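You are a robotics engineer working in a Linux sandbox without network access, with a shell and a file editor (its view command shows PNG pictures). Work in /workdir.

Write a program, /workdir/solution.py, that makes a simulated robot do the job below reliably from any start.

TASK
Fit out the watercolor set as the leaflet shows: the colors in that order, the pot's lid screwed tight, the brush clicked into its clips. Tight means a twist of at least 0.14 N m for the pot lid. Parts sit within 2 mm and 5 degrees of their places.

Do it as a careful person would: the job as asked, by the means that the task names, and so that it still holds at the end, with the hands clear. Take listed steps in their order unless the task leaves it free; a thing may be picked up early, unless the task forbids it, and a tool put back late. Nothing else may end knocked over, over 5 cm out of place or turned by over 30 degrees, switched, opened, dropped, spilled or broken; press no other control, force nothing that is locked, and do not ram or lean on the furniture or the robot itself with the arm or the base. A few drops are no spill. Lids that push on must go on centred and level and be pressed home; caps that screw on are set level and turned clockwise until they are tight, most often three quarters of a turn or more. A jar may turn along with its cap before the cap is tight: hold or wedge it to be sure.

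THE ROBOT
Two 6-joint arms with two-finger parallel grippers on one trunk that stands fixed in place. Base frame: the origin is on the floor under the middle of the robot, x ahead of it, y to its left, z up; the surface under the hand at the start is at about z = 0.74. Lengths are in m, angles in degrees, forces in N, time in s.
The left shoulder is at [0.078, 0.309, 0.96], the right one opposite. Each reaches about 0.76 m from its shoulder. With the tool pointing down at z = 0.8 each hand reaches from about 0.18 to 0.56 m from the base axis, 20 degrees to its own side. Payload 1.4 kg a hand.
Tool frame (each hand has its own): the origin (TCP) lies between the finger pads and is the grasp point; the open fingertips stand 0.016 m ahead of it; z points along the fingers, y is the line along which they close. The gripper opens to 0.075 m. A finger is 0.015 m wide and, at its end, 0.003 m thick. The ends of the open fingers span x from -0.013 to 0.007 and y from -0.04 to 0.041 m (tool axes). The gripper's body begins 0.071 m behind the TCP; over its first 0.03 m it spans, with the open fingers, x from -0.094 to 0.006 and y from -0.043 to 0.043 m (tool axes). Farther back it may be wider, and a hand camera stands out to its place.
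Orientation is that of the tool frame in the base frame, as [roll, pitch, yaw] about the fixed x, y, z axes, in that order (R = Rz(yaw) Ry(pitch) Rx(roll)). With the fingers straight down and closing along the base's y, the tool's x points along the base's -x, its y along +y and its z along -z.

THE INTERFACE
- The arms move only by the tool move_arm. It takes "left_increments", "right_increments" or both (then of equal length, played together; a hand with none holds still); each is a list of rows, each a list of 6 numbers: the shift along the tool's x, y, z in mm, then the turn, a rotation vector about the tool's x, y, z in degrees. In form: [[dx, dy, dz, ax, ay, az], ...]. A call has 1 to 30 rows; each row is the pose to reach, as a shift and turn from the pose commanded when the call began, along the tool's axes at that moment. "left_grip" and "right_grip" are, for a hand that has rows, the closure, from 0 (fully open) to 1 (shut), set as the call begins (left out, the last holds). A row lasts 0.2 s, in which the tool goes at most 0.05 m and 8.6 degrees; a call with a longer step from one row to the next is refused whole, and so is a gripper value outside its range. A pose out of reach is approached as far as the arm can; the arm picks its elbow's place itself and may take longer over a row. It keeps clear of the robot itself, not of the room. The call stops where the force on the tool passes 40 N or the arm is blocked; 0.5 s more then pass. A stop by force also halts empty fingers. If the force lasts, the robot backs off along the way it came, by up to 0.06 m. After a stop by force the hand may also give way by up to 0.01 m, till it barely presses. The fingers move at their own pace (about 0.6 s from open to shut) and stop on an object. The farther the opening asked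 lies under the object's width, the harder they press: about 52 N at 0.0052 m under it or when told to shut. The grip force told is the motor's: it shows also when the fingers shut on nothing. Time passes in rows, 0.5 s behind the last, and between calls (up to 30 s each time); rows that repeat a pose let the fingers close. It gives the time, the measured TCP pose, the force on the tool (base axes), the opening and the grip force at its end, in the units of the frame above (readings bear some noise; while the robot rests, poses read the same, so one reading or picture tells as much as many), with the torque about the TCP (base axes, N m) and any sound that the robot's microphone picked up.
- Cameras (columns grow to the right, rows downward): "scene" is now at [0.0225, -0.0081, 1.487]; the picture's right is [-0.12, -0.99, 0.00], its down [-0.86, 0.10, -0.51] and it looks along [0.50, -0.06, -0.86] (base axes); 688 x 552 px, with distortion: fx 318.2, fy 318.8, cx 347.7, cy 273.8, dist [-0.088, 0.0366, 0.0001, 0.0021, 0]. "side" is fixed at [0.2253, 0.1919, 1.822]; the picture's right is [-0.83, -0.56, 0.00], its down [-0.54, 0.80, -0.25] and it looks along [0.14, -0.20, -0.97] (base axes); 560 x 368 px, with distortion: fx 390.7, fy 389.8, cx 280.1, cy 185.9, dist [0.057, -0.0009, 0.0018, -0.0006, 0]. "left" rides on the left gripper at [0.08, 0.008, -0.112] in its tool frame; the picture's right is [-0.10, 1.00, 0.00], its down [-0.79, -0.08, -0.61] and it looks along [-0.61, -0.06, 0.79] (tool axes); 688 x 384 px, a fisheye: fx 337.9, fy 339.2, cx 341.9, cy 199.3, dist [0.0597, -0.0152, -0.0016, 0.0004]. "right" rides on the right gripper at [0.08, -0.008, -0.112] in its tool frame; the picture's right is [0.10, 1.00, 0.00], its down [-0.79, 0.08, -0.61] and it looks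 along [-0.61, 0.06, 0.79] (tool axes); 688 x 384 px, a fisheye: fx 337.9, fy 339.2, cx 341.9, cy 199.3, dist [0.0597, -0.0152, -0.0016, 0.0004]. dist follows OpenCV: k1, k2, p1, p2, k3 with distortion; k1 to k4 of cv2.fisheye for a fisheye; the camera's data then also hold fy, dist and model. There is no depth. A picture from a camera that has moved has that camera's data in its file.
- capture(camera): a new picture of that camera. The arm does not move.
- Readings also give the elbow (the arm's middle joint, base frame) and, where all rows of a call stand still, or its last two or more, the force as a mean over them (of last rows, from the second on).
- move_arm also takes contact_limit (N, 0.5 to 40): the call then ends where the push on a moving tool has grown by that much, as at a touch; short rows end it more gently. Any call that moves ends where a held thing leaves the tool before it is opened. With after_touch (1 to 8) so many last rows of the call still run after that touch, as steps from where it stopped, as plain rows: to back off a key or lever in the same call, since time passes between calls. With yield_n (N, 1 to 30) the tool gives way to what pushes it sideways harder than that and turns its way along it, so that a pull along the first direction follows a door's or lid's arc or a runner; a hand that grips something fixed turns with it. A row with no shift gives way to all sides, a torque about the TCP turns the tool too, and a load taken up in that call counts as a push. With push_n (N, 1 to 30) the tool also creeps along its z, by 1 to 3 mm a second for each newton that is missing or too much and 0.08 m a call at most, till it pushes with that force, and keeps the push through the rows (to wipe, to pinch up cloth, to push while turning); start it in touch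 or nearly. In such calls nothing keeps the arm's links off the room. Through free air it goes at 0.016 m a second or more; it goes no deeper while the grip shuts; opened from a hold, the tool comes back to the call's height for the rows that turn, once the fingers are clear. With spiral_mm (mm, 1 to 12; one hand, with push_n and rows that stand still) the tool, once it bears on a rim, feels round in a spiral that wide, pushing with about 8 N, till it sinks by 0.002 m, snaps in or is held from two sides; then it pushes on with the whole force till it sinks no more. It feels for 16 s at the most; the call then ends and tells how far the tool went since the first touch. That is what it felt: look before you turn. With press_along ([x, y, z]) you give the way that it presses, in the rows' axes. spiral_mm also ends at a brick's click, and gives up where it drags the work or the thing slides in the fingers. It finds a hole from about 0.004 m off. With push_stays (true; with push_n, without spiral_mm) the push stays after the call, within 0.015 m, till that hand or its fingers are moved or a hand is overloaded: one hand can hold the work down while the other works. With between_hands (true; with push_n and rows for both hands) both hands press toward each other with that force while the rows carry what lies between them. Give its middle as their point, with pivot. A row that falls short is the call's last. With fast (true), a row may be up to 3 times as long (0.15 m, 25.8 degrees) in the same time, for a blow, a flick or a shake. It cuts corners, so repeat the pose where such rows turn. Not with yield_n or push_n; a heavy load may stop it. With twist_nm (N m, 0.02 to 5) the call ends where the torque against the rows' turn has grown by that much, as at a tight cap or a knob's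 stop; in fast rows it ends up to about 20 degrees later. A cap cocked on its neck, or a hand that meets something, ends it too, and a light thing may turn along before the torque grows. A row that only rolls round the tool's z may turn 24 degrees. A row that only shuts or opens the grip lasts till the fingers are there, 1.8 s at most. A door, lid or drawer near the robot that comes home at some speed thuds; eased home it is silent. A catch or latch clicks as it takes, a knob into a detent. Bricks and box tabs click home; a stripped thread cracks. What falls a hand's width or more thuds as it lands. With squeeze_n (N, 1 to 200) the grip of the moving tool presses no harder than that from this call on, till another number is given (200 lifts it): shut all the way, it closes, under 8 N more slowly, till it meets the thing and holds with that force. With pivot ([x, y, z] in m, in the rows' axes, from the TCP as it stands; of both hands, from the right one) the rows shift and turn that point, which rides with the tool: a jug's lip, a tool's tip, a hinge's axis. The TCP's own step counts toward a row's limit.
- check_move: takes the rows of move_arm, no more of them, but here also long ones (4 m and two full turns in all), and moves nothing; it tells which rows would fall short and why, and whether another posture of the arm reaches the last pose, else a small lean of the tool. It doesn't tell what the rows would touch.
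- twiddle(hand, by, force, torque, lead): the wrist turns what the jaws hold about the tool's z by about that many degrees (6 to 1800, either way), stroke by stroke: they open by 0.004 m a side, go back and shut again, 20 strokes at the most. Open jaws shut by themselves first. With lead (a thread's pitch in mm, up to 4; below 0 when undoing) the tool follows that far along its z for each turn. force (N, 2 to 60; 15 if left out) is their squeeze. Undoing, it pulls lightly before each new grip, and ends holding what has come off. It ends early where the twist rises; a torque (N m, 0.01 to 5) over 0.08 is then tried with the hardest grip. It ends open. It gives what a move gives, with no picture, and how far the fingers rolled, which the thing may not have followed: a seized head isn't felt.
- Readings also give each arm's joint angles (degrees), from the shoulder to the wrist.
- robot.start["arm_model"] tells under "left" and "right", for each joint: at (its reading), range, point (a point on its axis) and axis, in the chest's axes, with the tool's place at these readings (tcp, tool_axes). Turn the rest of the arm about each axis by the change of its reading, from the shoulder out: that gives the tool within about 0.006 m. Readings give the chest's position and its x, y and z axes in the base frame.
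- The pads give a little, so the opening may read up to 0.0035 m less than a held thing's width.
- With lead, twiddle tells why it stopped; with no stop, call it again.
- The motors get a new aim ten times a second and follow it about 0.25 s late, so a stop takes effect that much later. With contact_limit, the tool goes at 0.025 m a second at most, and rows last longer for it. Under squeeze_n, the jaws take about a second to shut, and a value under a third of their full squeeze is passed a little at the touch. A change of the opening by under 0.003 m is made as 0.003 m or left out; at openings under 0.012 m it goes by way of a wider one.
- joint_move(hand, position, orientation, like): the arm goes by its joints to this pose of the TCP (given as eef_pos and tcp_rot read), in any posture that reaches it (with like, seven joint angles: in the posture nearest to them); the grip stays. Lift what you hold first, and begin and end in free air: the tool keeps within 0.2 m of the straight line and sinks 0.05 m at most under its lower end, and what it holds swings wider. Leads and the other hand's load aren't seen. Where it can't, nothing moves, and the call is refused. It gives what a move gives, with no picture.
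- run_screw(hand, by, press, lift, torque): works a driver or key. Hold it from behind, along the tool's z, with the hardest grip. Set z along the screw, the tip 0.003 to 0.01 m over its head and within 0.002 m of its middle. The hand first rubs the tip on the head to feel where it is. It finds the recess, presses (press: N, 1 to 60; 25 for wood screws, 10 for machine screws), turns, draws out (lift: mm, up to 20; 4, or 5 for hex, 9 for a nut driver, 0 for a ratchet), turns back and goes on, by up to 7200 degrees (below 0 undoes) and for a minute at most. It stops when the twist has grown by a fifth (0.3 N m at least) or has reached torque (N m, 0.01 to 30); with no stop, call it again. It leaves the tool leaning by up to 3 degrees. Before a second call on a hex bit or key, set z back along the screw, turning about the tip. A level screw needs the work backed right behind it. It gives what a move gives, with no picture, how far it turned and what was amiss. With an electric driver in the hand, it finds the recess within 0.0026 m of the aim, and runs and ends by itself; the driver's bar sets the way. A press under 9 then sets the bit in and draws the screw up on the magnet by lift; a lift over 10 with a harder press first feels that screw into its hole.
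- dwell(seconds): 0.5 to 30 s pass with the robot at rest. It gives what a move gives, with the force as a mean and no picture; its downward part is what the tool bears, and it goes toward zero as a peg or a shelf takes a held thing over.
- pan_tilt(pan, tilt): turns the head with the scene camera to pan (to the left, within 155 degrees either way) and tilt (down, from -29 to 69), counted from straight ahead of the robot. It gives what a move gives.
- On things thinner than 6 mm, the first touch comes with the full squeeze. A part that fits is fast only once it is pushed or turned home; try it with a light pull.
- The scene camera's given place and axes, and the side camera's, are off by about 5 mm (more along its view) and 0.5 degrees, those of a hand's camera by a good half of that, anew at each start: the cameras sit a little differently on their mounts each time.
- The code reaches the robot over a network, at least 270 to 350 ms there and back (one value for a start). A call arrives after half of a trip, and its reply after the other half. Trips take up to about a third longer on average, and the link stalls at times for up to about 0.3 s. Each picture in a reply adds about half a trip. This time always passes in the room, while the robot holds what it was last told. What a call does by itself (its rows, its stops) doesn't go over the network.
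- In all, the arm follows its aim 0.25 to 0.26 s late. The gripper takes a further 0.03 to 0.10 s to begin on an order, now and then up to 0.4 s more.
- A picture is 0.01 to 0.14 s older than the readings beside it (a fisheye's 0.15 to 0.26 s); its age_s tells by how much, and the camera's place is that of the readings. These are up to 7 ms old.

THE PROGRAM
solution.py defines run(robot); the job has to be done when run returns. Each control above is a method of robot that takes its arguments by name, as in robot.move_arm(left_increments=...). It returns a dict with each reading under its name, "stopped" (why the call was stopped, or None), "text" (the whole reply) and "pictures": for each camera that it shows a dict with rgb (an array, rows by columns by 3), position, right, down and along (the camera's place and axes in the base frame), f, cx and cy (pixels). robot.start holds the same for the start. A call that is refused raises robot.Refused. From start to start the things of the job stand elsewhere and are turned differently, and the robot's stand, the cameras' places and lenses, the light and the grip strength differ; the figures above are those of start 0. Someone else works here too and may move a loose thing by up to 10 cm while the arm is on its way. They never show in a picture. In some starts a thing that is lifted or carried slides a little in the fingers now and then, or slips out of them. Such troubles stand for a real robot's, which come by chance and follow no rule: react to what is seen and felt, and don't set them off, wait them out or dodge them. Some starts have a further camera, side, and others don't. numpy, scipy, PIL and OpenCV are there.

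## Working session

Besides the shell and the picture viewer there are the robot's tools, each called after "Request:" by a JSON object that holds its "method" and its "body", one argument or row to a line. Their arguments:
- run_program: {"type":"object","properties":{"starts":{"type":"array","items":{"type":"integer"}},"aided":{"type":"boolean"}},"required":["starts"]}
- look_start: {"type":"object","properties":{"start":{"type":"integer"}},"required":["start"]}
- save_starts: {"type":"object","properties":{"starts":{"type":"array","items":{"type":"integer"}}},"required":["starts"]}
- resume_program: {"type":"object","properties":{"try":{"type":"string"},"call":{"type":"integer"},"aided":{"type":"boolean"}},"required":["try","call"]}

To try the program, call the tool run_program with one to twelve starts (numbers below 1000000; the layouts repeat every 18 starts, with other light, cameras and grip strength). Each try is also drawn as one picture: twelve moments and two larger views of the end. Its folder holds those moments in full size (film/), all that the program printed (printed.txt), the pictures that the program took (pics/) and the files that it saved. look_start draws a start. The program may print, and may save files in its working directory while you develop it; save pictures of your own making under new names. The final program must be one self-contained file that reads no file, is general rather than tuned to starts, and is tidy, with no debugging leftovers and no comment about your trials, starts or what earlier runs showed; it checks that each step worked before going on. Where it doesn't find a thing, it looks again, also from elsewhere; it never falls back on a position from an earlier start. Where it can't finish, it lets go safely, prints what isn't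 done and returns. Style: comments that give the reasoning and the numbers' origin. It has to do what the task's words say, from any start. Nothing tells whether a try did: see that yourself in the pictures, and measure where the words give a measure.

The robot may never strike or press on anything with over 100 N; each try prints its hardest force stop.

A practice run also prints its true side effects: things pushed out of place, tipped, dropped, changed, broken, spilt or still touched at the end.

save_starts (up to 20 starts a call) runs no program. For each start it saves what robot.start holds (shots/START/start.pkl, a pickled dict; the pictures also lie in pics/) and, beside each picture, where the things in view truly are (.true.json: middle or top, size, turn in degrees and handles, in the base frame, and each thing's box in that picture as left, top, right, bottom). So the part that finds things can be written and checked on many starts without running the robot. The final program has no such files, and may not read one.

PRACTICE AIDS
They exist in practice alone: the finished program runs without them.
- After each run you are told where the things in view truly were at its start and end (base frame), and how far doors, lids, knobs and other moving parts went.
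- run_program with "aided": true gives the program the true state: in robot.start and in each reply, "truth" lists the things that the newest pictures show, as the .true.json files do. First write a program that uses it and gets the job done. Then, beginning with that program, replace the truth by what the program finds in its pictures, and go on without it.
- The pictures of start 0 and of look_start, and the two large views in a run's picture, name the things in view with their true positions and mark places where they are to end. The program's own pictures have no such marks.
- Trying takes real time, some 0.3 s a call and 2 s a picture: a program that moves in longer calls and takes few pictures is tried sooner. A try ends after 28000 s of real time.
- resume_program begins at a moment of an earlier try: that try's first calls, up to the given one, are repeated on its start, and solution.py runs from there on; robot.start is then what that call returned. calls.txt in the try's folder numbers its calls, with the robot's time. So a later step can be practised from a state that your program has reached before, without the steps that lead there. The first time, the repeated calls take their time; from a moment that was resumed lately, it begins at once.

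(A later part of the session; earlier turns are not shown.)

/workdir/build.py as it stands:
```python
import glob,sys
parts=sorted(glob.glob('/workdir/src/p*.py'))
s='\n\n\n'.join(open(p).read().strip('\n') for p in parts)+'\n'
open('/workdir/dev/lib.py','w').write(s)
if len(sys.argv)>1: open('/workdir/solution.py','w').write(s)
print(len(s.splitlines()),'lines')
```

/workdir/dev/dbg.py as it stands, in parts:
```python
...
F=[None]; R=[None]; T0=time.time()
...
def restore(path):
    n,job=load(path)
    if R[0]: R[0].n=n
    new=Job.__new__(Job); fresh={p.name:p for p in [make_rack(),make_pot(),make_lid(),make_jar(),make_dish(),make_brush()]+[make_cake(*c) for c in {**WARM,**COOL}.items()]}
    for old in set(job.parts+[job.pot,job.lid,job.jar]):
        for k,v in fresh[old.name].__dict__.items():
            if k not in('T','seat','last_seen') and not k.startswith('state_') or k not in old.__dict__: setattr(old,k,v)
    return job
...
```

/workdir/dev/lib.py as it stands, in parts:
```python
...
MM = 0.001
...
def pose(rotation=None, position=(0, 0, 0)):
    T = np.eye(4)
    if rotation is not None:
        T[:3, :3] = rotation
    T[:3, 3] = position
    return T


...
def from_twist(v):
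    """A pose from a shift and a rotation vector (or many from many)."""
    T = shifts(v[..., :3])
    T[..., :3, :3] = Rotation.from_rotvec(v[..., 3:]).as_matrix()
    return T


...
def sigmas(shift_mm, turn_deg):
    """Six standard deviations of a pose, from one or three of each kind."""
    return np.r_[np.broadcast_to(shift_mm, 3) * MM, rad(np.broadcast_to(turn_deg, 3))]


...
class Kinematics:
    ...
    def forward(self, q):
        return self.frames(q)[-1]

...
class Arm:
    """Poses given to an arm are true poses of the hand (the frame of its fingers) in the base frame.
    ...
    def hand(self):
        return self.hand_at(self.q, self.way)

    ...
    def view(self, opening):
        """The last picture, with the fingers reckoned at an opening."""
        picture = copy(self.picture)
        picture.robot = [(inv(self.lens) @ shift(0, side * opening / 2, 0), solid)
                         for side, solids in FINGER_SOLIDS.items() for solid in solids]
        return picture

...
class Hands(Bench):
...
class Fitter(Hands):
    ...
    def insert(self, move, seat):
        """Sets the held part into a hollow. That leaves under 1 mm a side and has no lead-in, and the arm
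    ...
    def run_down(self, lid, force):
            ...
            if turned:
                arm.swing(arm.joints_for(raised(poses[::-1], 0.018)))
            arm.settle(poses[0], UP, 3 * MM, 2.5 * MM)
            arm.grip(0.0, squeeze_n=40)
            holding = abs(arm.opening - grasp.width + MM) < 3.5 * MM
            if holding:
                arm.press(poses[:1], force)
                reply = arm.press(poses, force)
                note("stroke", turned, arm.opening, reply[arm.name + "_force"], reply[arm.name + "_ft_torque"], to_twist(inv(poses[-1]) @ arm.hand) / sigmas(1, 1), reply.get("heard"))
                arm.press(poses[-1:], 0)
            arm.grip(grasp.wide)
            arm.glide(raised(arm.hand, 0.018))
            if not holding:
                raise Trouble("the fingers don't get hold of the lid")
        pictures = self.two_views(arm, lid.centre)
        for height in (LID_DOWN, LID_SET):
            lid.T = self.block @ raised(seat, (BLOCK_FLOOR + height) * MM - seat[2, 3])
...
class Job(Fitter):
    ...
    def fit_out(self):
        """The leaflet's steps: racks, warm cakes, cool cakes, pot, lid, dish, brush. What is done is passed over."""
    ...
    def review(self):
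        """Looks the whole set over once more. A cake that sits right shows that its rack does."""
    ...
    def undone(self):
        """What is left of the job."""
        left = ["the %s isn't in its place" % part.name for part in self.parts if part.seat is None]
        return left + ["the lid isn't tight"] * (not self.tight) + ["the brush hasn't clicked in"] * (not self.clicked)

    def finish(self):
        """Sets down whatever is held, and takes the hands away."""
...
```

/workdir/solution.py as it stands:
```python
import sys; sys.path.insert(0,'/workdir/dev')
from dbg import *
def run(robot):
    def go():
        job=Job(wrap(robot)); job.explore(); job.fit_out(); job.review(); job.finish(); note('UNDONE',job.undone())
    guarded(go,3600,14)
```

```bash
cd /workdir && cat src/p6_arm.py src/p7b_plan.py; cat dev/kin0.py | sed -n 1,200p | grep -n "class Log" -A32
```

```text
# ----------------------------------------------------------------------------
# An arm: where it truly is, and how to get it somewhere in spite of soft joints
# ----------------------------------------------------------------------------

class Arm:
    """Poses given to an arm are true poses of the hand (the frame of its fingers) in the base frame.
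    q is what the joints read, aim what they were last told."""

    # Measured on the joints, in degrees: how far they trail their aim through friction, how far the
    # link trails the motor through play, and how far it bends for each N m of its own weight.
    FRICTION = rad([0.2, 0.85, 0.5, 0.55, 0.55, 0.42])
    PLAY = rad([0.15, 0.03, 0, 0, 0.06, 0.04])
    BENDING = rad([0, 0, 0, 0.5, 0.7, 0])
    # The joints' stiffness in N m a radian: the force readings over how far the joints trail.
    STIFFNESS = np.array([80, 80, 80, 20, 10, 10])
    # How far off the arm's foot, its joints' zeros and the fingers' seat may be.
    DOUBT = np.r_[sigmas((15, 10, 4), (0.3, 0.4, 1.0)), rad([0.5, 0.4, 0.5, 2.5, 2.5, 2.5]), sigmas((0.6, 0.5, 1.2), 0.15)]
    # Under its own weight the whole arm leans back and the shoulder gives.
    USUAL = np.r_[0, 0, -2 * MM, rad([0, -0.7, 0]), rad([0, 0.7, 0, 0, 0, 0]), -1.4 * MM, 0, -1.8 * MM, 0, 0, 0]

    def __init__(self, robot, name):
        self.robot, self.name, self.side = robot, name, SIDE[name]
        self.kin = Kinematics(robot.start["arm_model"][name], np.array(robot.start["chest position"]))
        # The camera's pose in the hand's frame, as the robot's data give it until the fingers are seen.
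        u, _, v = np.linalg.svd([[-0.0977 * self.side, -0.787, -0.6092],
                                 [0.9952, -0.0772 * self.side, -0.0599 * self.side], [0, -0.6121, 0.7907]])
        self.lens = pose(u @ v, (0.08, 0.008 * self.side, -0.1123))
        self.errors = self.USUAL
        self.way = np.zeros(6)      # the direction in which each joint last moved
        self.q = None
        self.snapped = False        # whether a snap has been heard
        self.note(robot.start)
        self.aim = self.q
        self.lag = np.array([self.FRICTION, self.FRICTION])     # as last seen, turning back and forth
        self.run = np.zeros(6)      # how far each joint has been driven since it last turned round
        self.green = np.zeros(3)    # the table's tones in its camera
        self.picture = None
        self.astray = False         # after a stop the robot picks an aim of its own

    # -- where the hand is

    def note(self, reply):
        R = Rotation.from_euler("xyz", reply[self.name + "_tcp_rot"], degrees=True).as_matrix()
        q = self.kin.inverse(pose(R, reply[self.name + "_eef_pos"]))
        if np.isnan(q).any():
            q = rad(np.delete(reply[self.name + "_joint angles"], 2))
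        if self.q is not None:
            self.way = np.clip(self.way + (q - self.q) / rad(0.15), -1, 1)
        self.q, self.opening, self.clock = q, reply[self.name + "_opening"], reply["clock"]
        self.snapped |= any(sound in str(reply.get("heard")) for sound in ("snap", "click"))

    def flex(self, q, way, errors):
        """What the links' true angles have over the readings."""
        frames = self.kin.frames(q)
        weight = apply(frames[-1], (-0.044, 0, -0.1))        # the gripper's kilogram
        torque = np.zeros(np.shape(q))
        for joint, axis in ((3, 1), (4, 2)):
            lever = weight - frames[joint][..., :3, 3] + 0.4 * (frames[4] - frames[joint])[..., :3, 3]
            torque[..., joint] = (np.cross(lever, -9.81 * UP) * frames[joint][..., :3, axis]).sum(-1)
        return errors[6:12] - self.PLAY * way + self.BENDING * torque * self.kin.sign

    def hand_at(self, q, way=0, errors=None):
        errors = self.errors if errors is None else errors
        foot = about(self.kin.foot, from_twist(errors[:6]))
        return foot @ self.kin.forward(q + self.flex(q, way, errors)) @ from_twist(errors[12:])

    @property
    def hand(self):
        return self.hand_at(self.q, self.way)

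    def joints_for(self, hand):
        """The readings at which the hand is at a pose (or at each of many); NaN if out of reach."""
        foot = about(self.kin.foot, from_twist(self.errors[:6]))
        links = self.kin.inverse(inv(foot) @ hand @ inv(from_twist(self.errors[12:])))
        return links - self.flex(links - self.errors[6:12], 0, self.errors)

    def calibrate(self, sightings):
        """Fits the errors to (readings, ways, camera's pose, its covariance) from several postures.
        Returns what is left of each, in standard deviations."""
        q, way, seen, spread = (np.array(column) for column in zip(*sightings))
        whiten = np.linalg.cholesky(inv(2 * spread + np.diag(sigmas(0.45, 0.1) ** 2)))

        def left_over(x):
            twists = [to_twist(T) for T in inv(seen) @ self.hand_at(q, way, self.USUAL + x * self.DOUBT) @ self.lens]
            return np.einsum("nij,ni->nj", whiten, twists)

        x = least_squares(lambda x: np.r_[left_over(x).ravel(), x], np.zeros(18), loss="soft_l1", f_scale=2).x
        self.errors = self.USUAL + x * self.DOUBT
        return np.sqrt((left_over(x) ** 2).mean(1))

    def look(self):
        """A picture from the hand's camera. It is up to 0.26 s old, so the arm must have come to rest."""
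        self.picture = Picture(self.robot.capture(camera=self.name)["pictures"][self.name])
        self.picture.T, self.picture.green = self.hand @ self.lens, self.green
        self.picture.border[292:, 150:540] = 1
        return self.view(self.opening)

    def view(self, opening):
        """The last picture, with the fingers reckoned at an opening."""
        picture = copy(self.picture)
        picture.robot = [(inv(self.lens) @ shift(0, side * opening / 2, 0), solid)
                         for side, solids in FINGER_SOLIDS.items() for solid in solids]
        return picture

    # -- moving

    def paced(self, aims):
        """The aims, with more between them wherever a step is too long for a row. Near the stretched elbow
        the hand trails the readings by up to 45 mm, and for a second, unless shoulder and elbow turn slowly."""
        rows = [self.aim]
        for aim in aims:
            step = to_twist(inv(self.kin.forward(rows[-1])) @ self.kin.forward(aim))
            limit = np.interp(min(aim[2], rows[-1][2]), rad([22, 30, 45, 60]), rad([1, 1.6, 4, 8]))
            count = max(np.linalg.norm(step[:3]) / 0.045, np.linalg.norm(step[3:]) / rad(8),
                        np.abs(aim - rows[-1])[1:3].max() / limit)
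            rows += list(np.linspace(rows[-1], aim, int(count) + 2)[1:])
        stretched = np.min(rows, 0)[2] < rad(48) and np.ptp(rows, axis=0).max() > rad(2)
        return np.array(rows[1:] + rows[-1:] * (3 if stretched else 0))

    def send(self, aims, opening=None, **options):
        """Plays joint aims as rows. Rows count from the last aim, so that is tracked here."""
        aims = self.paced(aims)
        for part in np.array_split(aims, (len(aims) - 1) // 20 + 1):
            steps = inv(self.kin.forward(self.aim)) @ self.kin.forward(part)
            options[self.name + "_increments"] = [(to_twist(T) / sigmas(1, 1)).tolist() for T in steps]
            if opening is not None:
                options[self.name + "_grip"] = float(np.clip(1 - opening / 0.075, 0, 1))
            try:
                reply = self.robot.move_arm(**options)
            except self.robot.Refused as refusal:
                raise Trouble(str(refusal)) from None
            self.aim = part[-1]
            self.note(reply)
            self.reply = reply
            if reply["stopped"] or any("out of reach" in key for key in reply):
                note(self.name, "stopped:", reply["stopped"], [key for key in reply if "out of reach" in key])
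                self.aim, self.astray = self.q, True
                raise Trouble("the arm was stopped")
        return reply

    def rows(self, aims, pace=1.0):
        """Fills a path of joint aims out to rows of at most pace times 35 mm and 7 degrees, of the
        tool or of any joint, which start and end gently."""
        corners = np.vstack([self.aim, aims])
        places = np.linspace(0, len(corners) - 1, 12 * len(corners))
        fine = np.stack([np.interp(places, np.arange(len(corners)), column) for column in corners.T], 1)
        T = self.kin.forward(fine)
        steps = np.array([to_twist(step) for step in inv(T[:-1]) @ T[1:]])
        turns = np.maximum(np.linalg.norm(steps[:, 3:], axis=1), np.abs(np.diff(fine, axis=0)).max(1))
        effort = np.maximum(np.linalg.norm(steps[:, :3], axis=1) / 0.035, turns / rad(7))
        effort = np.r_[0, np.cumsum(np.maximum(effort, 1e-6))] / pace
        count = int(np.ceil(effort[-1] + 1.5))
        speed = np.minimum(1, 0.35 * np.minimum(np.arange(1, count + 1), np.arange(count, 0, -1)))
        speed = speed if speed.sum() >= effort[-1] else np.r_[speed[:count // 2], 1, speed[count // 2:]]
        marks = np.cumsum(speed) / speed.sum() * effort[-1]
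        return np.stack([np.interp(marks, effort, column) for column in fine.T], 1)

    def leads(self, path):
        """Aims that bring the joints along a path: each runs ahead by its friction."""
        aims, last, lead = [], self.q, self.aim - self.q
        self.run = np.zeros(6)
        for q in path:
            gap = np.where(np.abs(q - last) > rad(0.07), q - last, 0)
            self.run = np.where(gap * self.run < 0, 0, self.run) + gap
            lead = np.where(gap > 0, self.lag[1], np.where(gap < 0, -self.lag[0], lead))
            last = last + gap
            aims.append(last + lead)
        return np.array(aims)

    def learn(self, trust):
        """Notes, after a move through free air, how far the joints that had a run-up trail their aim."""
        for row, way in enumerate((-1, 1)):
            trail = np.clip(way * (self.aim - self.q), -self.FRICTION, 2.5 * self.FRICTION)
            self.lag[row] += trust * (way * self.run > rad(0.5)) * (trail - self.lag[row])

    def swing(self, path, pace=1.0, **options):
        """Along a path of joint angles, through free air."""
        path = np.array(path)
        rows = self.rows(np.vstack([path[:-1], self.leads(path)[-1]]), pace)
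        self.send(np.vstack([rows, rows[-1]]), **options)
        self.learn(0.35)

    def press(self, poses, force):
        """Through the poses, bearing down with a force: the aim lies beyond by what the joints give."""
        path = self.joints_for(np.array(poses))
        aims = [q + self.kin.jacobian(q).T @ np.r_[-force * UP, 0, 0, 0] / self.STIFFNESS for q in path]
        return self.send(self.rows(aims, 0.5))

    def glide(self, *poses, step=6 * MM, **options):
        """In straight lines through the poses, by about a step to a row."""
        line = [self.hand]
        for target in poses:
            twist = to_twist(inv(line[-1]) @ target)
            count = int(np.hypot(np.linalg.norm(twist[:3]), 0.05 * np.linalg.norm(twist[3:])) / step) + 1
            line += list(line[-1] @ from_twist(np.arange(1, count + 1)[:, None] / count * twist))
        path = self.joints_for(np.array(line[1:]))
        if (self.kin.room(path) < -4).any():
            raise Trouble("out of reach")
        # The path is that of the links, which trail the motors by the play.
        links = np.vstack([self.q - self.PLAY * self.way, path])
        ways = [self.way]
        for gap in np.diff(links, axis=0):
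            ways.append(np.where(np.abs(gap) > rad(0.03), np.sign(gap), ways[-1]))
        aims = self.leads(path + self.PLAY * ways[1:])
        return self.send(np.vstack([aims, aims[-1]]), **options)

    def settle(self, target, way, sideways, lengthways):
        """Comes to a pose from the direction `way`. The joints stick and then jump by half a degree, so a
        miss can't be made up from rest: the hand backs off and comes again, knowing how they trail."""
        for _ in range(4):
            self.glide(shift(way * 0.014) @ target, target, step=5 * MM)
            self.learn(0.9)
            miss = (self.hand - target)[:3, 3]
            note("settle", miss / MM)
            if np.linalg.norm(miss - way * (miss @ way)) < sideways and abs(miss @ way) < lengthways:
                break

    def grip(self, opening, **options):
        """Moves the fingers. Their jolt would set off a joint that still strains toward its aim, so
        first the aim is taken back to the middle of the band in which friction holds the joints."""
        self.send([self.q + (self.lag[1] - self.lag[0]) / 2])
        self.send([self.aim], opening, **options)

    def restart(self, q):
        """Goes to a posture by the robot's own joint move, which makes the aim known for certain."""
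        T = self.kin.forward(q)
        angles = Rotation.from_matrix(T[:3, :3]).as_euler("xyz", degrees=True)
        try:
            self.note(self.robot.joint_move(hand=self.name, position=T[:3, 3].tolist(), orientation=angles.tolist()))
        except self.robot.Refused as refusal:
            raise Trouble(str(refusal)) from None
        self.aim, self.astray = q, False
# ----------------------------------------------------------------------------
# Choosing the arm, the grasp and the way
# ----------------------------------------------------------------------------

def approach(hand):
    """The way in which a hand comes to a part: from above, square to the line on which it closes."""
    return unit(UP - hand[..., :3, 1] * hand[..., 2, 1, None])


def effort(arm, hands, opening, terrain, give=0.0):
    """How awkward each of many poses of the hand is, with these fingers; infinite if it can't be had.
    The fingertips may dip into the terrain by `give`."""
    cost = np.full(len(hands), np.inf)
    able = np.flatnonzero((hands[:, 2, 2] < -0.45) & (np.abs(hands[:, 2, 1]) < 0.65))
    room = np.min([arm.kin.room(arm.joints_for(shifts(approach(hands[able]) * height) @ hands[able]))
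                   for height in (0, 0.04)], 0)
    able, room = able[room > 2], room[room > 2]
    hands = hands[able]
    tips, body = hand_points(opening, arm.side)
    lifted = raised(hands, give)
    free = (terrain.clearance(lifted, tips, 2 * MM) > 0.5 * MM) & (terrain.clearance(hands, body, 4 * MM) > 3 * MM)
    free &= clear_of_robot(hands, body) > 0.01
    cramped = (terrain.clearance(lifted, tips, 6 * MM) < 0.5 * MM) + 2.0 * (terrain.clearance(hands, body, 14 * MM) < 10 * MM)
    # The camera sees the fingertips' surroundings best from steeply above.
    grazing = angle_between(hands[:, :3, :3] @ (arm.lens[:3, 3] - (0, 0, 0.012)), UP)
    awkward = ((np.maximum(grazing - 30, 0) / 30) ** 2 + (angle_between(hands[:, :3, 2], -UP) / 45) ** 2
               + (hands[:, 2, 1] / 0.3) ** 2 + (np.maximum(15 - room, 0) / 8) ** 2 + cramped)
    cost[able[free]] = awkward[free]
    return cost


def efforts(arms, part, grasps, poses, terrain, placing):
    """The effort for each arm, grasp, pose of the part and symmetry. On the block the fingertips come
    within 2 mm of the rims, which is less than a part's height is known to."""
    looks = (poses[:, None] @ part.symmetries).reshape(-1, 4, 4)
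    give = 2 * MM if placing else 4 * MM * (terrain.under(apply(poses[0], part.middle), 0) > TABLE + 0.012)
    costs = [[effort(arm, looks @ grasp.hand, grasp.loose if placing else grasp.wide, terrain, give)
              for grasp in grasps] for arm in arms]
    return np.reshape(costs, (len(arms), len(grasps), len(poses), -1))


class Transfer:
    """An arm takes a part, which lies at `start` as the grasp sees it, and sets it down at `end`.
    `last` tells whether that is the goal; `held` is the part's pose in the hand's frame."""

    def __init__(self, part, arm, grasp, start, end, last, cost):
        self.part, self.arm, self.grasp, self.start, self.end = part, arm, grasp, start, end
        self.last, self.cost = last, cost
        self.held = inv(grasp.hand)


def first_transfer(arms, part, grasps, stops, goal, terrain, fitting=0):
    """The first transfer on the cheapest way from where the part lies to the goal, with up to three of
    the stops on the way for a new grasp. None if there is no way. Fitting a part in wants an easy
    posture most, taking it less, and setting it down on the table least. `fitting` is what the way into
    the goal costs for each arm, grasp and symmetry."""
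    starts, ends = np.concatenate([part.T[None], stops]), np.concatenate([stops, goal[None]])
    taking = 0.6 * efforts(arms, part, grasps, starts, terrain, False)
    placing = efforts(arms, part, grasps, ends, terrain, True)
    placing[:, :, -1] = np.maximum(placing[:, :, -1], fitting)
    placing += np.reshape([grasp.cost for grasp in grasps], (-1, 1, 1))
    placing[:, :, :-1] *= 0.3
    # Each setback shuffles the costs more, so that what has failed isn't tried over and over.
    chance = np.random.default_rng(part.setbacks)
    for costs in (taking[:, :, :1], placing[:, :, -1:]):
        costs += part.setbacks * chance.random((len(arms), len(grasps), 1, 1))
    to_go = np.r_[np.full(len(stops), np.inf), 0]
    for _ in range(3):
        onward = (placing.min(-1) + to_go).min(-1)
        to_go[:-1] = 2.5 + (taking[:, :, 1:].min(-1) + onward[..., None]).min((0, 1))
    total = taking[:, :, :1].min(-1) + placing.min(-1) + to_go
    a, g, k = np.unravel_index(total.argmin(), total.shape)
    if np.isinf(total.min()):
        return None
    return Transfer(part, arms[a], grasps[g], part.T @ part.symmetries[taking[a, g, 0].argmin()],
                    ends[k] @ part.symmetries[placing[a, g, k].argmin()], k == len(stops), total.min())


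def footprint(part):
    """Points that fill the part's bounding box, about 8 mm apart."""
    low, high = part.corners.min(0), part.corners.max(0)
    return grid(*[np.linspace(a, b, int((b - a) / (8 * MM)) + 2) for a, b in zip(low, high)])


def free_places(part, ways, terrain, top, count):
    """Up to count poses in which the part lies in one of the ways on a flat, free spot of the table or
    of a board, 15 mm from anything else and from any edge. Those near the table's middle go first."""
    ways = ways @ shift(-part.middle)
    ways = shifts(-apply(ways, part.corners)[..., 2].min(1)[:, None] * UP) @ ways
    spots = grid(np.arange(0.24, 0.62, 0.025), np.arange(-0.35, 0.36, 0.025), [0])
    poses = (shifts(spots)[:, None] @ ways).reshape(-1, 4, 4)
    points = apply(poses, footprint(part))
    high = terrain.under(points, 15 * MM).max(1)
    low = -Terrain(-terrain.heights * top).under(points, 15 * MM).max(1)
    poses = (shifts(high[:, None] * UP) @ poses)[(high - low < MM) & (high < TABLE + 0.01)]
    far = np.linalg.norm(poses[:, :2, 3] - (0.38, 0), axis=1) + np.random.default_rng(0).uniform(0, 0.3, len(poses))
    return poses[np.argsort(far)[:count]]


def pulling(arm, part, terrain, top):
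    """How to draw a part that lies too far off toward an arm with the shut fingertips on its top: how
    near that brings it, the hand's pose and the pull. None if the arm can't."""
    corners = apply(part.T, part.corners)
    # A long part is drawn by its nearer end, so that it swings round to point at the arm.
    spots = apply(part.T, part.middle + np.outer((-1, 1), np.maximum(np.ptp(part.corners, axis=0) / 2 - 0.028, 0)))
    spot = np.r_[min(spots, key=lambda p: np.linalg.norm(p - arm.kin.foot))[:2], corners[:, 2].max()]
    yaw, pitch, roll = grid(heading(spot - arm.kin.foot) + np.arange(-30, 31, 10), np.arange(20, 69, 3), np.arange(-105, 106, 15)).T
    hands = hand_pose((0, 0, 0), yaw, pitch, roll)
    tips, body = hand_points(0, arm.side)
    placed = apply(hands, tips)
    hands[:, :3, 3] = spot - placed[np.arange(len(hands)), placed[..., 2].argmin(1)]
    hands = hands[(arm.kin.room(arm.joints_for(hands)) > 0) & (terrain.clearance(hands, body, 4 * MM) > 4 * MM)]
    edge = Terrain(np.where(top, terrain.heights, 1))
    best = None
    for way, length in grid(np.arange(0, 360, 15), (0.03, 0.05, 0.07, 0.1, 0.13)) if len(hands) else []:
        pull = rz(way)[:3, 0] * length
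        left = max(np.linalg.norm((spot + pull - arm.kin.foot)[:2]), 0.57) + 0.1 * length
        steps = shifts(np.linspace(0.2, 1, 5)[:, None] * pull)
        if best is not None and left >= best[0]:
            continue
        if edge.under(apply(steps @ part.T, footprint(part)), 4 * MM).max() > corners[:, 2].min() + 4 * MM:
            continue
        room = np.minimum(arm.kin.room(arm.joints_for(hands)), arm.kin.room(arm.joints_for(steps[-1] @ hands)))
        clear = np.min([terrain.clearance(step @ hands, body, 4 * MM) for step in np.r_[FLAT, steps]], 0)
        ease = np.minimum(room, (clear - 4 * MM) / MM)
        if ease.max() > 0:
            best = left, hands[ease.argmax()], pull
    return best
39:class Log:
40-    def __init__(s,robot):
41-        s.r=robot; s.start=robot.start; s.Refused=robot.Refused; s.f=open('log.pkl','wb'); s.n=0
42-        pickle.dump(('start',{},robot.start),s.f); s.f.flush()
43-    def __getattr__(s,name):
44-        def f(**kw):
45-            s.n+=1
46-            r=getattr(s.r,name)(**kw)
47-            s.last=r; s.clock=r.get("clock",getattr(s,"__dict__").get("clock")); rr=dict(r); rr['pictures']={k:{a:b for a,b in v.items() if a!='rgb'} for k,v in r['pictures'].items()}; rr['n']=s.n
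48-            pickle.dump((name,kw,rr),s.f); s.f.flush()
49-            return r
50-        return f
51-def readlog(d):
52-    out=[]
53-    with open(d+'/log.pkl','rb') as f:
54-        while True:
55-            try: out.append(pickle.load(f))
56-            except EOFError: return out
57-def shots(d):
58-    """list of (call number, camera name, cam dict with file, last reading)"""
59-    import glob
60-    fs=sorted([f for f in glob.glob(d+'/pics/*.png') if not os.path.basename(f).startswith('000_')],key=lambda f:int(os.path.basename(f).split('_')[0]))
61-    L=readlog(d); out=[]; last=L[0][2]; i=0
62-    for name,kw,r in L[1:]:
63-        if name=='capture':
64-            c=dict(r['pictures'][kw['camera']]); c['file']=fs[i]; i+=1
65-            assert kw['camera'] in c['file']
66-            out.append((r['n'],kw['camera'],c,last,r.get('truth')))
67-        elif 'clock' in r: last=r
68-    return out
```

```bash
cd /workdir && python build.py && cat > dev/smoke.py <<'E'
"""runs the job's code on an ideal arm with stale pictures, to shake out plain errors"""
import sys; sys.path.insert(0,'/workdir/dev')
from dbg import *
import dbg, glob
class Fake:
    class Refused(Exception): pass
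    def __init__(s): s.n=0; s.last={}; s.job=None
    def reply(s,T):
        r=dict(stopped=None,clock=1.,heard='snap' if s.n%7==0 else None)
        for a in s.job.arms:
            P=T.get(a.name,a.kin.forward(a.aim))
            r[a.name+'_eef_pos']=P[:3,3]; r[a.name+'_tcp_rot']=Rotation.from_matrix(P[:3,:3]).as_euler('xyz',degrees=True)
            r[a.name+'_opening']=s.open; r[a.name+'_force']=[0,0,0]; r[a.name+'_ft_torque']=list(-a.hand[:3,2]*s.tq)
        return r
    open=.075; tq=0; width=.02
    def move_arm(s,**k):
        s.n+=1; T={}
        for a in s.job.arms:
            if a.name+'_increments' in k:
                rows=np.array(k[a.name+'_increments']); assert len(rows)<=30
                T[a.name]=a.kin.forward(a.aim)@from_twist(rows[-1]*sigmas(1,1))
            if a.name+'_grip' in k:
                s.open=max(.075*(1-k[a.name+'_grip']),s.width)
                if s.width==.037 and s.open==.037: s.tq=.4
                else: s.tq=0
        return s.reply(T)
    def joint_move(s,hand,position,orientation): return s.reply({hand:pose(Rotation.from_euler('xyz',orientation,degrees=True).as_matrix(),position)})
f=Fake(); R[0]=f; F[0]=sys.stdout; lib.show=lambda *a:None; lib.mark=lambda *a:None; lib.truth=lambda *a:None
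for ck in sys.argv[1:]:
    job=restore(ck); f.job=job
    for a in job.arms: a.snapped=False
    def look(a):
        a.picture=copy(a.picture); a.picture.T=a.hand@a.lens; return a.view(a.opening)
    Arm.look=look
    Job.sight=lambda s,p,sc:s.block
    real=Hands.inspect
    def insp(s,part,arm,hand,opening):
        T=part.T; seat=part.seat
        try: real(s,part,arm,hand,opening)
        except Trouble as t: print('inspect:',t)
        part.T=T; return T
    Job.inspect=insp
    rin=Hands.in_hand
    def inh(s,move):
        h=move.held; p,_=rin(s,move); move.held=h; return p,True
    Job.in_hand=inh
    rj=Fitter.judge
    def judge(s,part,seat,pictures,benefit=.03):
        rj(s,part,seat,pictures,benefit); part.T=s.block@seat; part.seat=seat; return True
    Job.judge=judge
    rt=Hands.take
    def take(s,move): f.width=move.grasp.width-MM; return rt(s,move)
    Job.take=take
    rg=Fitter.tighten
    def tighten(s,move): f.width=.037; r=rg(s,move); f.width=move.grasp.width-MM; return r
    Job.tighten=tighten
    rr=Fitter.run_down
    def rd(s,lid,force): f.width=.042; return rr(s,lid,force)
    Job.run_down=rd
    t=time.time(); job.fit_out(); job.review(); job.finish(); print(job.undone(),time.time()-t)
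E
grep MARK runs/023_start0/notes.txt | head -30; OMP_NUM_THREADS=1 timeout 560 python dev/smoke.py runs/023_start0/ck_0493.pkl 2>&1 | grep -v "settle\|^\[.*twist\|stroke" | cut -c1-200 | tail -70
```

```text
2492 lines
[79] MARK rack real 308 clock 168.4
[133] MARK rack real 526 clock 292.8
[158] MARK yellow cake real 633 clock 342.9
[204] MARK orange cake real 754 clock 430.7
[248] MARK red cake real 847 clock 518.9
[270] MARK pink cake real 900 clock 560.5
[291] MARK purple cake real 950 clock 598.5
[313] MARK blue cake real 1006 clock 641.9
[349] MARK green cake real 1114 clock 710.0
[373] MARK brown cake real 1185 clock 757.7
[437] MARK pot real 1347 clock 880.5
[465] MARK lid real 1441 clock 941.9
[493] MARK run_down real 1519 clock 993.2
[550] MARK pot real 1727 clock 1120.3
[550] MARK lid real 1727 clock 1120.3
[592] MARK run_down real 1834 clock 1191.6
[649] MARK closed pot real 2064 clock 1321.2
[649] MARK tighten real 2064 clock 1321.2
[654] MARK closed pot real 2081 clock 1333.5
[710] MARK tighten real 2323 clock 1448.2
[715] MARK closed pot real 2343 clock 1459.9
[853] MARK tighten real 2885 clock 1763.6
[895] MARK closed pot real 3025 clock 1845.9
[895] MARK dish real 3025 clock 1845.9
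[918] MARK brush real 3085 clock 1888.7
[945] MARK review real 3154 clock 1934.8
[493] run down right 150 lean 0 2.015670933207088
[548] JUDGE lid seated 0.09/0.22 wrong 2 0.23 free 0.24/0.28 [27.7 -5.9 -6.1 -2.4 -1.  -0. ] [ 1.2 -1.4 -0.2 -0.1  0.  -2. ]
[551] inspect closed pot merit 0.01 0.19 [11.3 20.   2.9  0.1  0.1  0. ] foot 755.4
inspect: the closed pot isn't where it was
[554] closed 42.0 of 43 [ 1.2 -1.2 -0.4  0.1  0.   0.1]
[554] in hand 0.01 0.18 [-0.5 -0.1 -0.   0.  -0.   0. ]
[554] bite off -1.0 [ 0.6 -0.6  1. ]
[555] meeting [ 343.3  -71.9 1130.9] [ 0.2 -1.   0.1] 23.156978929143904
[556] in hand 0.01 0.18 [-0.5 -0.1 -0.   0.  -0.   0. ]
[566] foot closed 0.037 0.042 idle 0.00
[573] costs [0.7 0.7 0.3 0.6 4.2 4.2 3.9 4.1]
[573] insert (-1, 1) 1
[574] in hand 0.01 0.15 [-0.5 -0.2 -0.1  0.  -0.   0. ]
[576] level [-1.7  1.1 -3.2  0.1 -0.1 -0. ] [0, 0, 0]
[576] in hand 0.01 0.15 [-0.5 -0.2 -0.1  0.  -0.   0. ]
[576] set [-0.7  1.9 -3.2]
[581] JUDGE closed pot seated 0.02/0.17 wrong 0 0.17 free 0.03/0.23 [  5.4 -20.9  32.7  -8.3   3.2  -0. ] [ 2.3 -2.2  0.   0.   0.1 -2. ]
[581] PLAN dish right w 48 lean 0 0 cost 0.0 last
[583] inspect dish merit 0.11 0.19 [-20.1  -5.5  17.5   0.   -0.    0. ] foot 765.7
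inspect: the dish isn't where it was
[586] closed 47.0 of 48 [-0.5  0.2 -0.4 -0.  -0.1  0.1]
[586] in hand 0.02 0.15 [ 0.6  0.3 -1.1 -0.  -0.1 -0. ]
[586] bite off -0.4 [ 0.5 -0.1  0.4]
[587] costs [2.1 0.2 0.2 0.  3.7 3.7 3.7 3.6]
[587] insert (-1, -1) 1
[588] in hand 0.02 0.15 [ 0.6  0.3 -1.1 -0.  -0.1 -0. ]
[590] level [ 2.1 -0.3 -2.8  0.  -0.  -0. ] [0, 0, 0]
[590] in hand 0.02 0.15 [ 0.6  0.3 -1.1 -0.  -0.1 -0. ]
[590] set [-1.5 -1.4 -2.8]
[596] JUDGE dish seated 0.10/0.19 wrong 3 0.21 free 0.14/0.21 [17.  -2.9  7.  -3.  -5.1 -0. ] [ 1.2  0.8  0.2  0.  -0.   2. ]
[596] PLAN brush right w 10 lean 0 0 cost 0.0 last
[599] inspect brush merit 0.01 0.25 [  6.9  11.  -11.3  -6.   -0.    0. ] foot 760.4
inspect: the brush isn't where it was
[602] closed 9.0 of 10 [-0.2 -0.6 -0.3  0.1 -0.1 -0. ]
[602] in hand 0.03 0.14 [-0.7 -0.2 -0.   0.1  0.   0.1]
[602] bite off -0.3 [0.  0.2 0.3]
[605] in hand 0.03 0.14 [-0.7 -0.2 -0.   0.1  0.   0.1]
[607] in hand 0.03 0.14 [-0.7 -0.2 -0.   0.1  0.   0.1]
[607] in clips 0.04 0.0 [-0.   0.4  0.5] [ 0.  -0.1 -1. ] False
[608] press 10 [0, 0, 0] None [-11.8 -11.  -30.1]
[609] press 15 [0, 0, 0] snap [-18.4 -16.9 -44.7]
[610] press 20 [0, 0, 0] None [-25.5 -23.1 -59. ]
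[616] JUDGE brush seated 0.03/0.14 wrong 0 0.14 free 0.02/0.22 [ 4.1  6.8 15.5  4.4  3.1 -0. ] [-0.5 -1.4 -2.1  0.1  0.   0. ]
[621] JUDGE yellow cake seated 0.07/0.22 wrong 5 0.30 free 0.11/0.37 [-2.5 -3.6  9.3 -0.9 20.   8.3] [-1.6 -0.6  0.   0.  -0.   4. ]
[621] JUDGE orange cake seated 0.04/0.16 wrong 0 0.21 free 0.19/0.19 [ 18.8  -9.2   7.6 -11.2   8.5   0.4] [-0.5  0.6  0.  -0.   0.  -2.7]
[621] JUDGE red cake seated 0.02/0.16 wrong 6 0.24 free 0.05/0.26 [-2.8  0.3  1.1 20.2  4.7  9. ] [ 1.1 -1.9 -0.1  0.   0.  -0. ]
[621] JUDGE pink cake seated 0.00/0.13 wrong 0 0.19 free 0.00/0.23 [ 2.6 14.5 -2.  -3.   3.6 -2.7] [-2.   2.9  0.3 -0.1  0.  -4.5]
[621] JUDGE purple cake seated 0.02/0.24 wrong 4 0.30 free 0.01/0.20 [  4.2  17.8  -2.8   1.1 -10.1 -10.6] [-1.2  0.3 -0.1 -0.  -0.   3.1]
[621] JUDGE blue cake seated 0.00/0.17 wrong 7 0.21 free 0.01/0.26 [ 1.2 12.1  6.5 -7.   2.6 -4.7] [ 1.1  2.2  0.  -0.   0.   2. ]
[621] JUDGE green cake seated 0.04/0.17 wrong 6 0.24 free 0.01/0.18 [ -4.7   6.1   5.4 -14.3  17.2  -5.7] [-0.2  2.2  0.1 -0.   0.   3.2]
[621] JUDGE brown cake seated 0.23/0.18 wrong 3 0.18 free 0.36/0.39 [ -1.1   1.5  -8.4  14.7  16.2 -17.2] [ 1.6  1.1 -0.2  0.   0.  -2. ]
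[621] JUDGE closed pot seated 0.15/0.21 wrong 6 0.23 free 0.25/0.27 [ 14.4  -6.  -10.7  11.9   3.5   0. ] [ 0.6  1.2  0.3 -0.   0.   2. ]
[621] JUDGE dish seated 0.15/0.15 wrong 7 0.19 free 0.22/0.24 [ 18.1  -5.8  -6.4   8.4 -11.6  -0. ] [ 1.3 -1.5  0.   0.  -0.   2. ]
[621] JUDGE brush seated 0.04/0.24 wrong 0 0.24 free 0.02/0.35 [  7.7  -0.6  67.  -11.9  -3.9  -0. ] [ 0.2 -1.3 -1.5  0.4 -0.  -0. ]
[] 13.40217638015747
```

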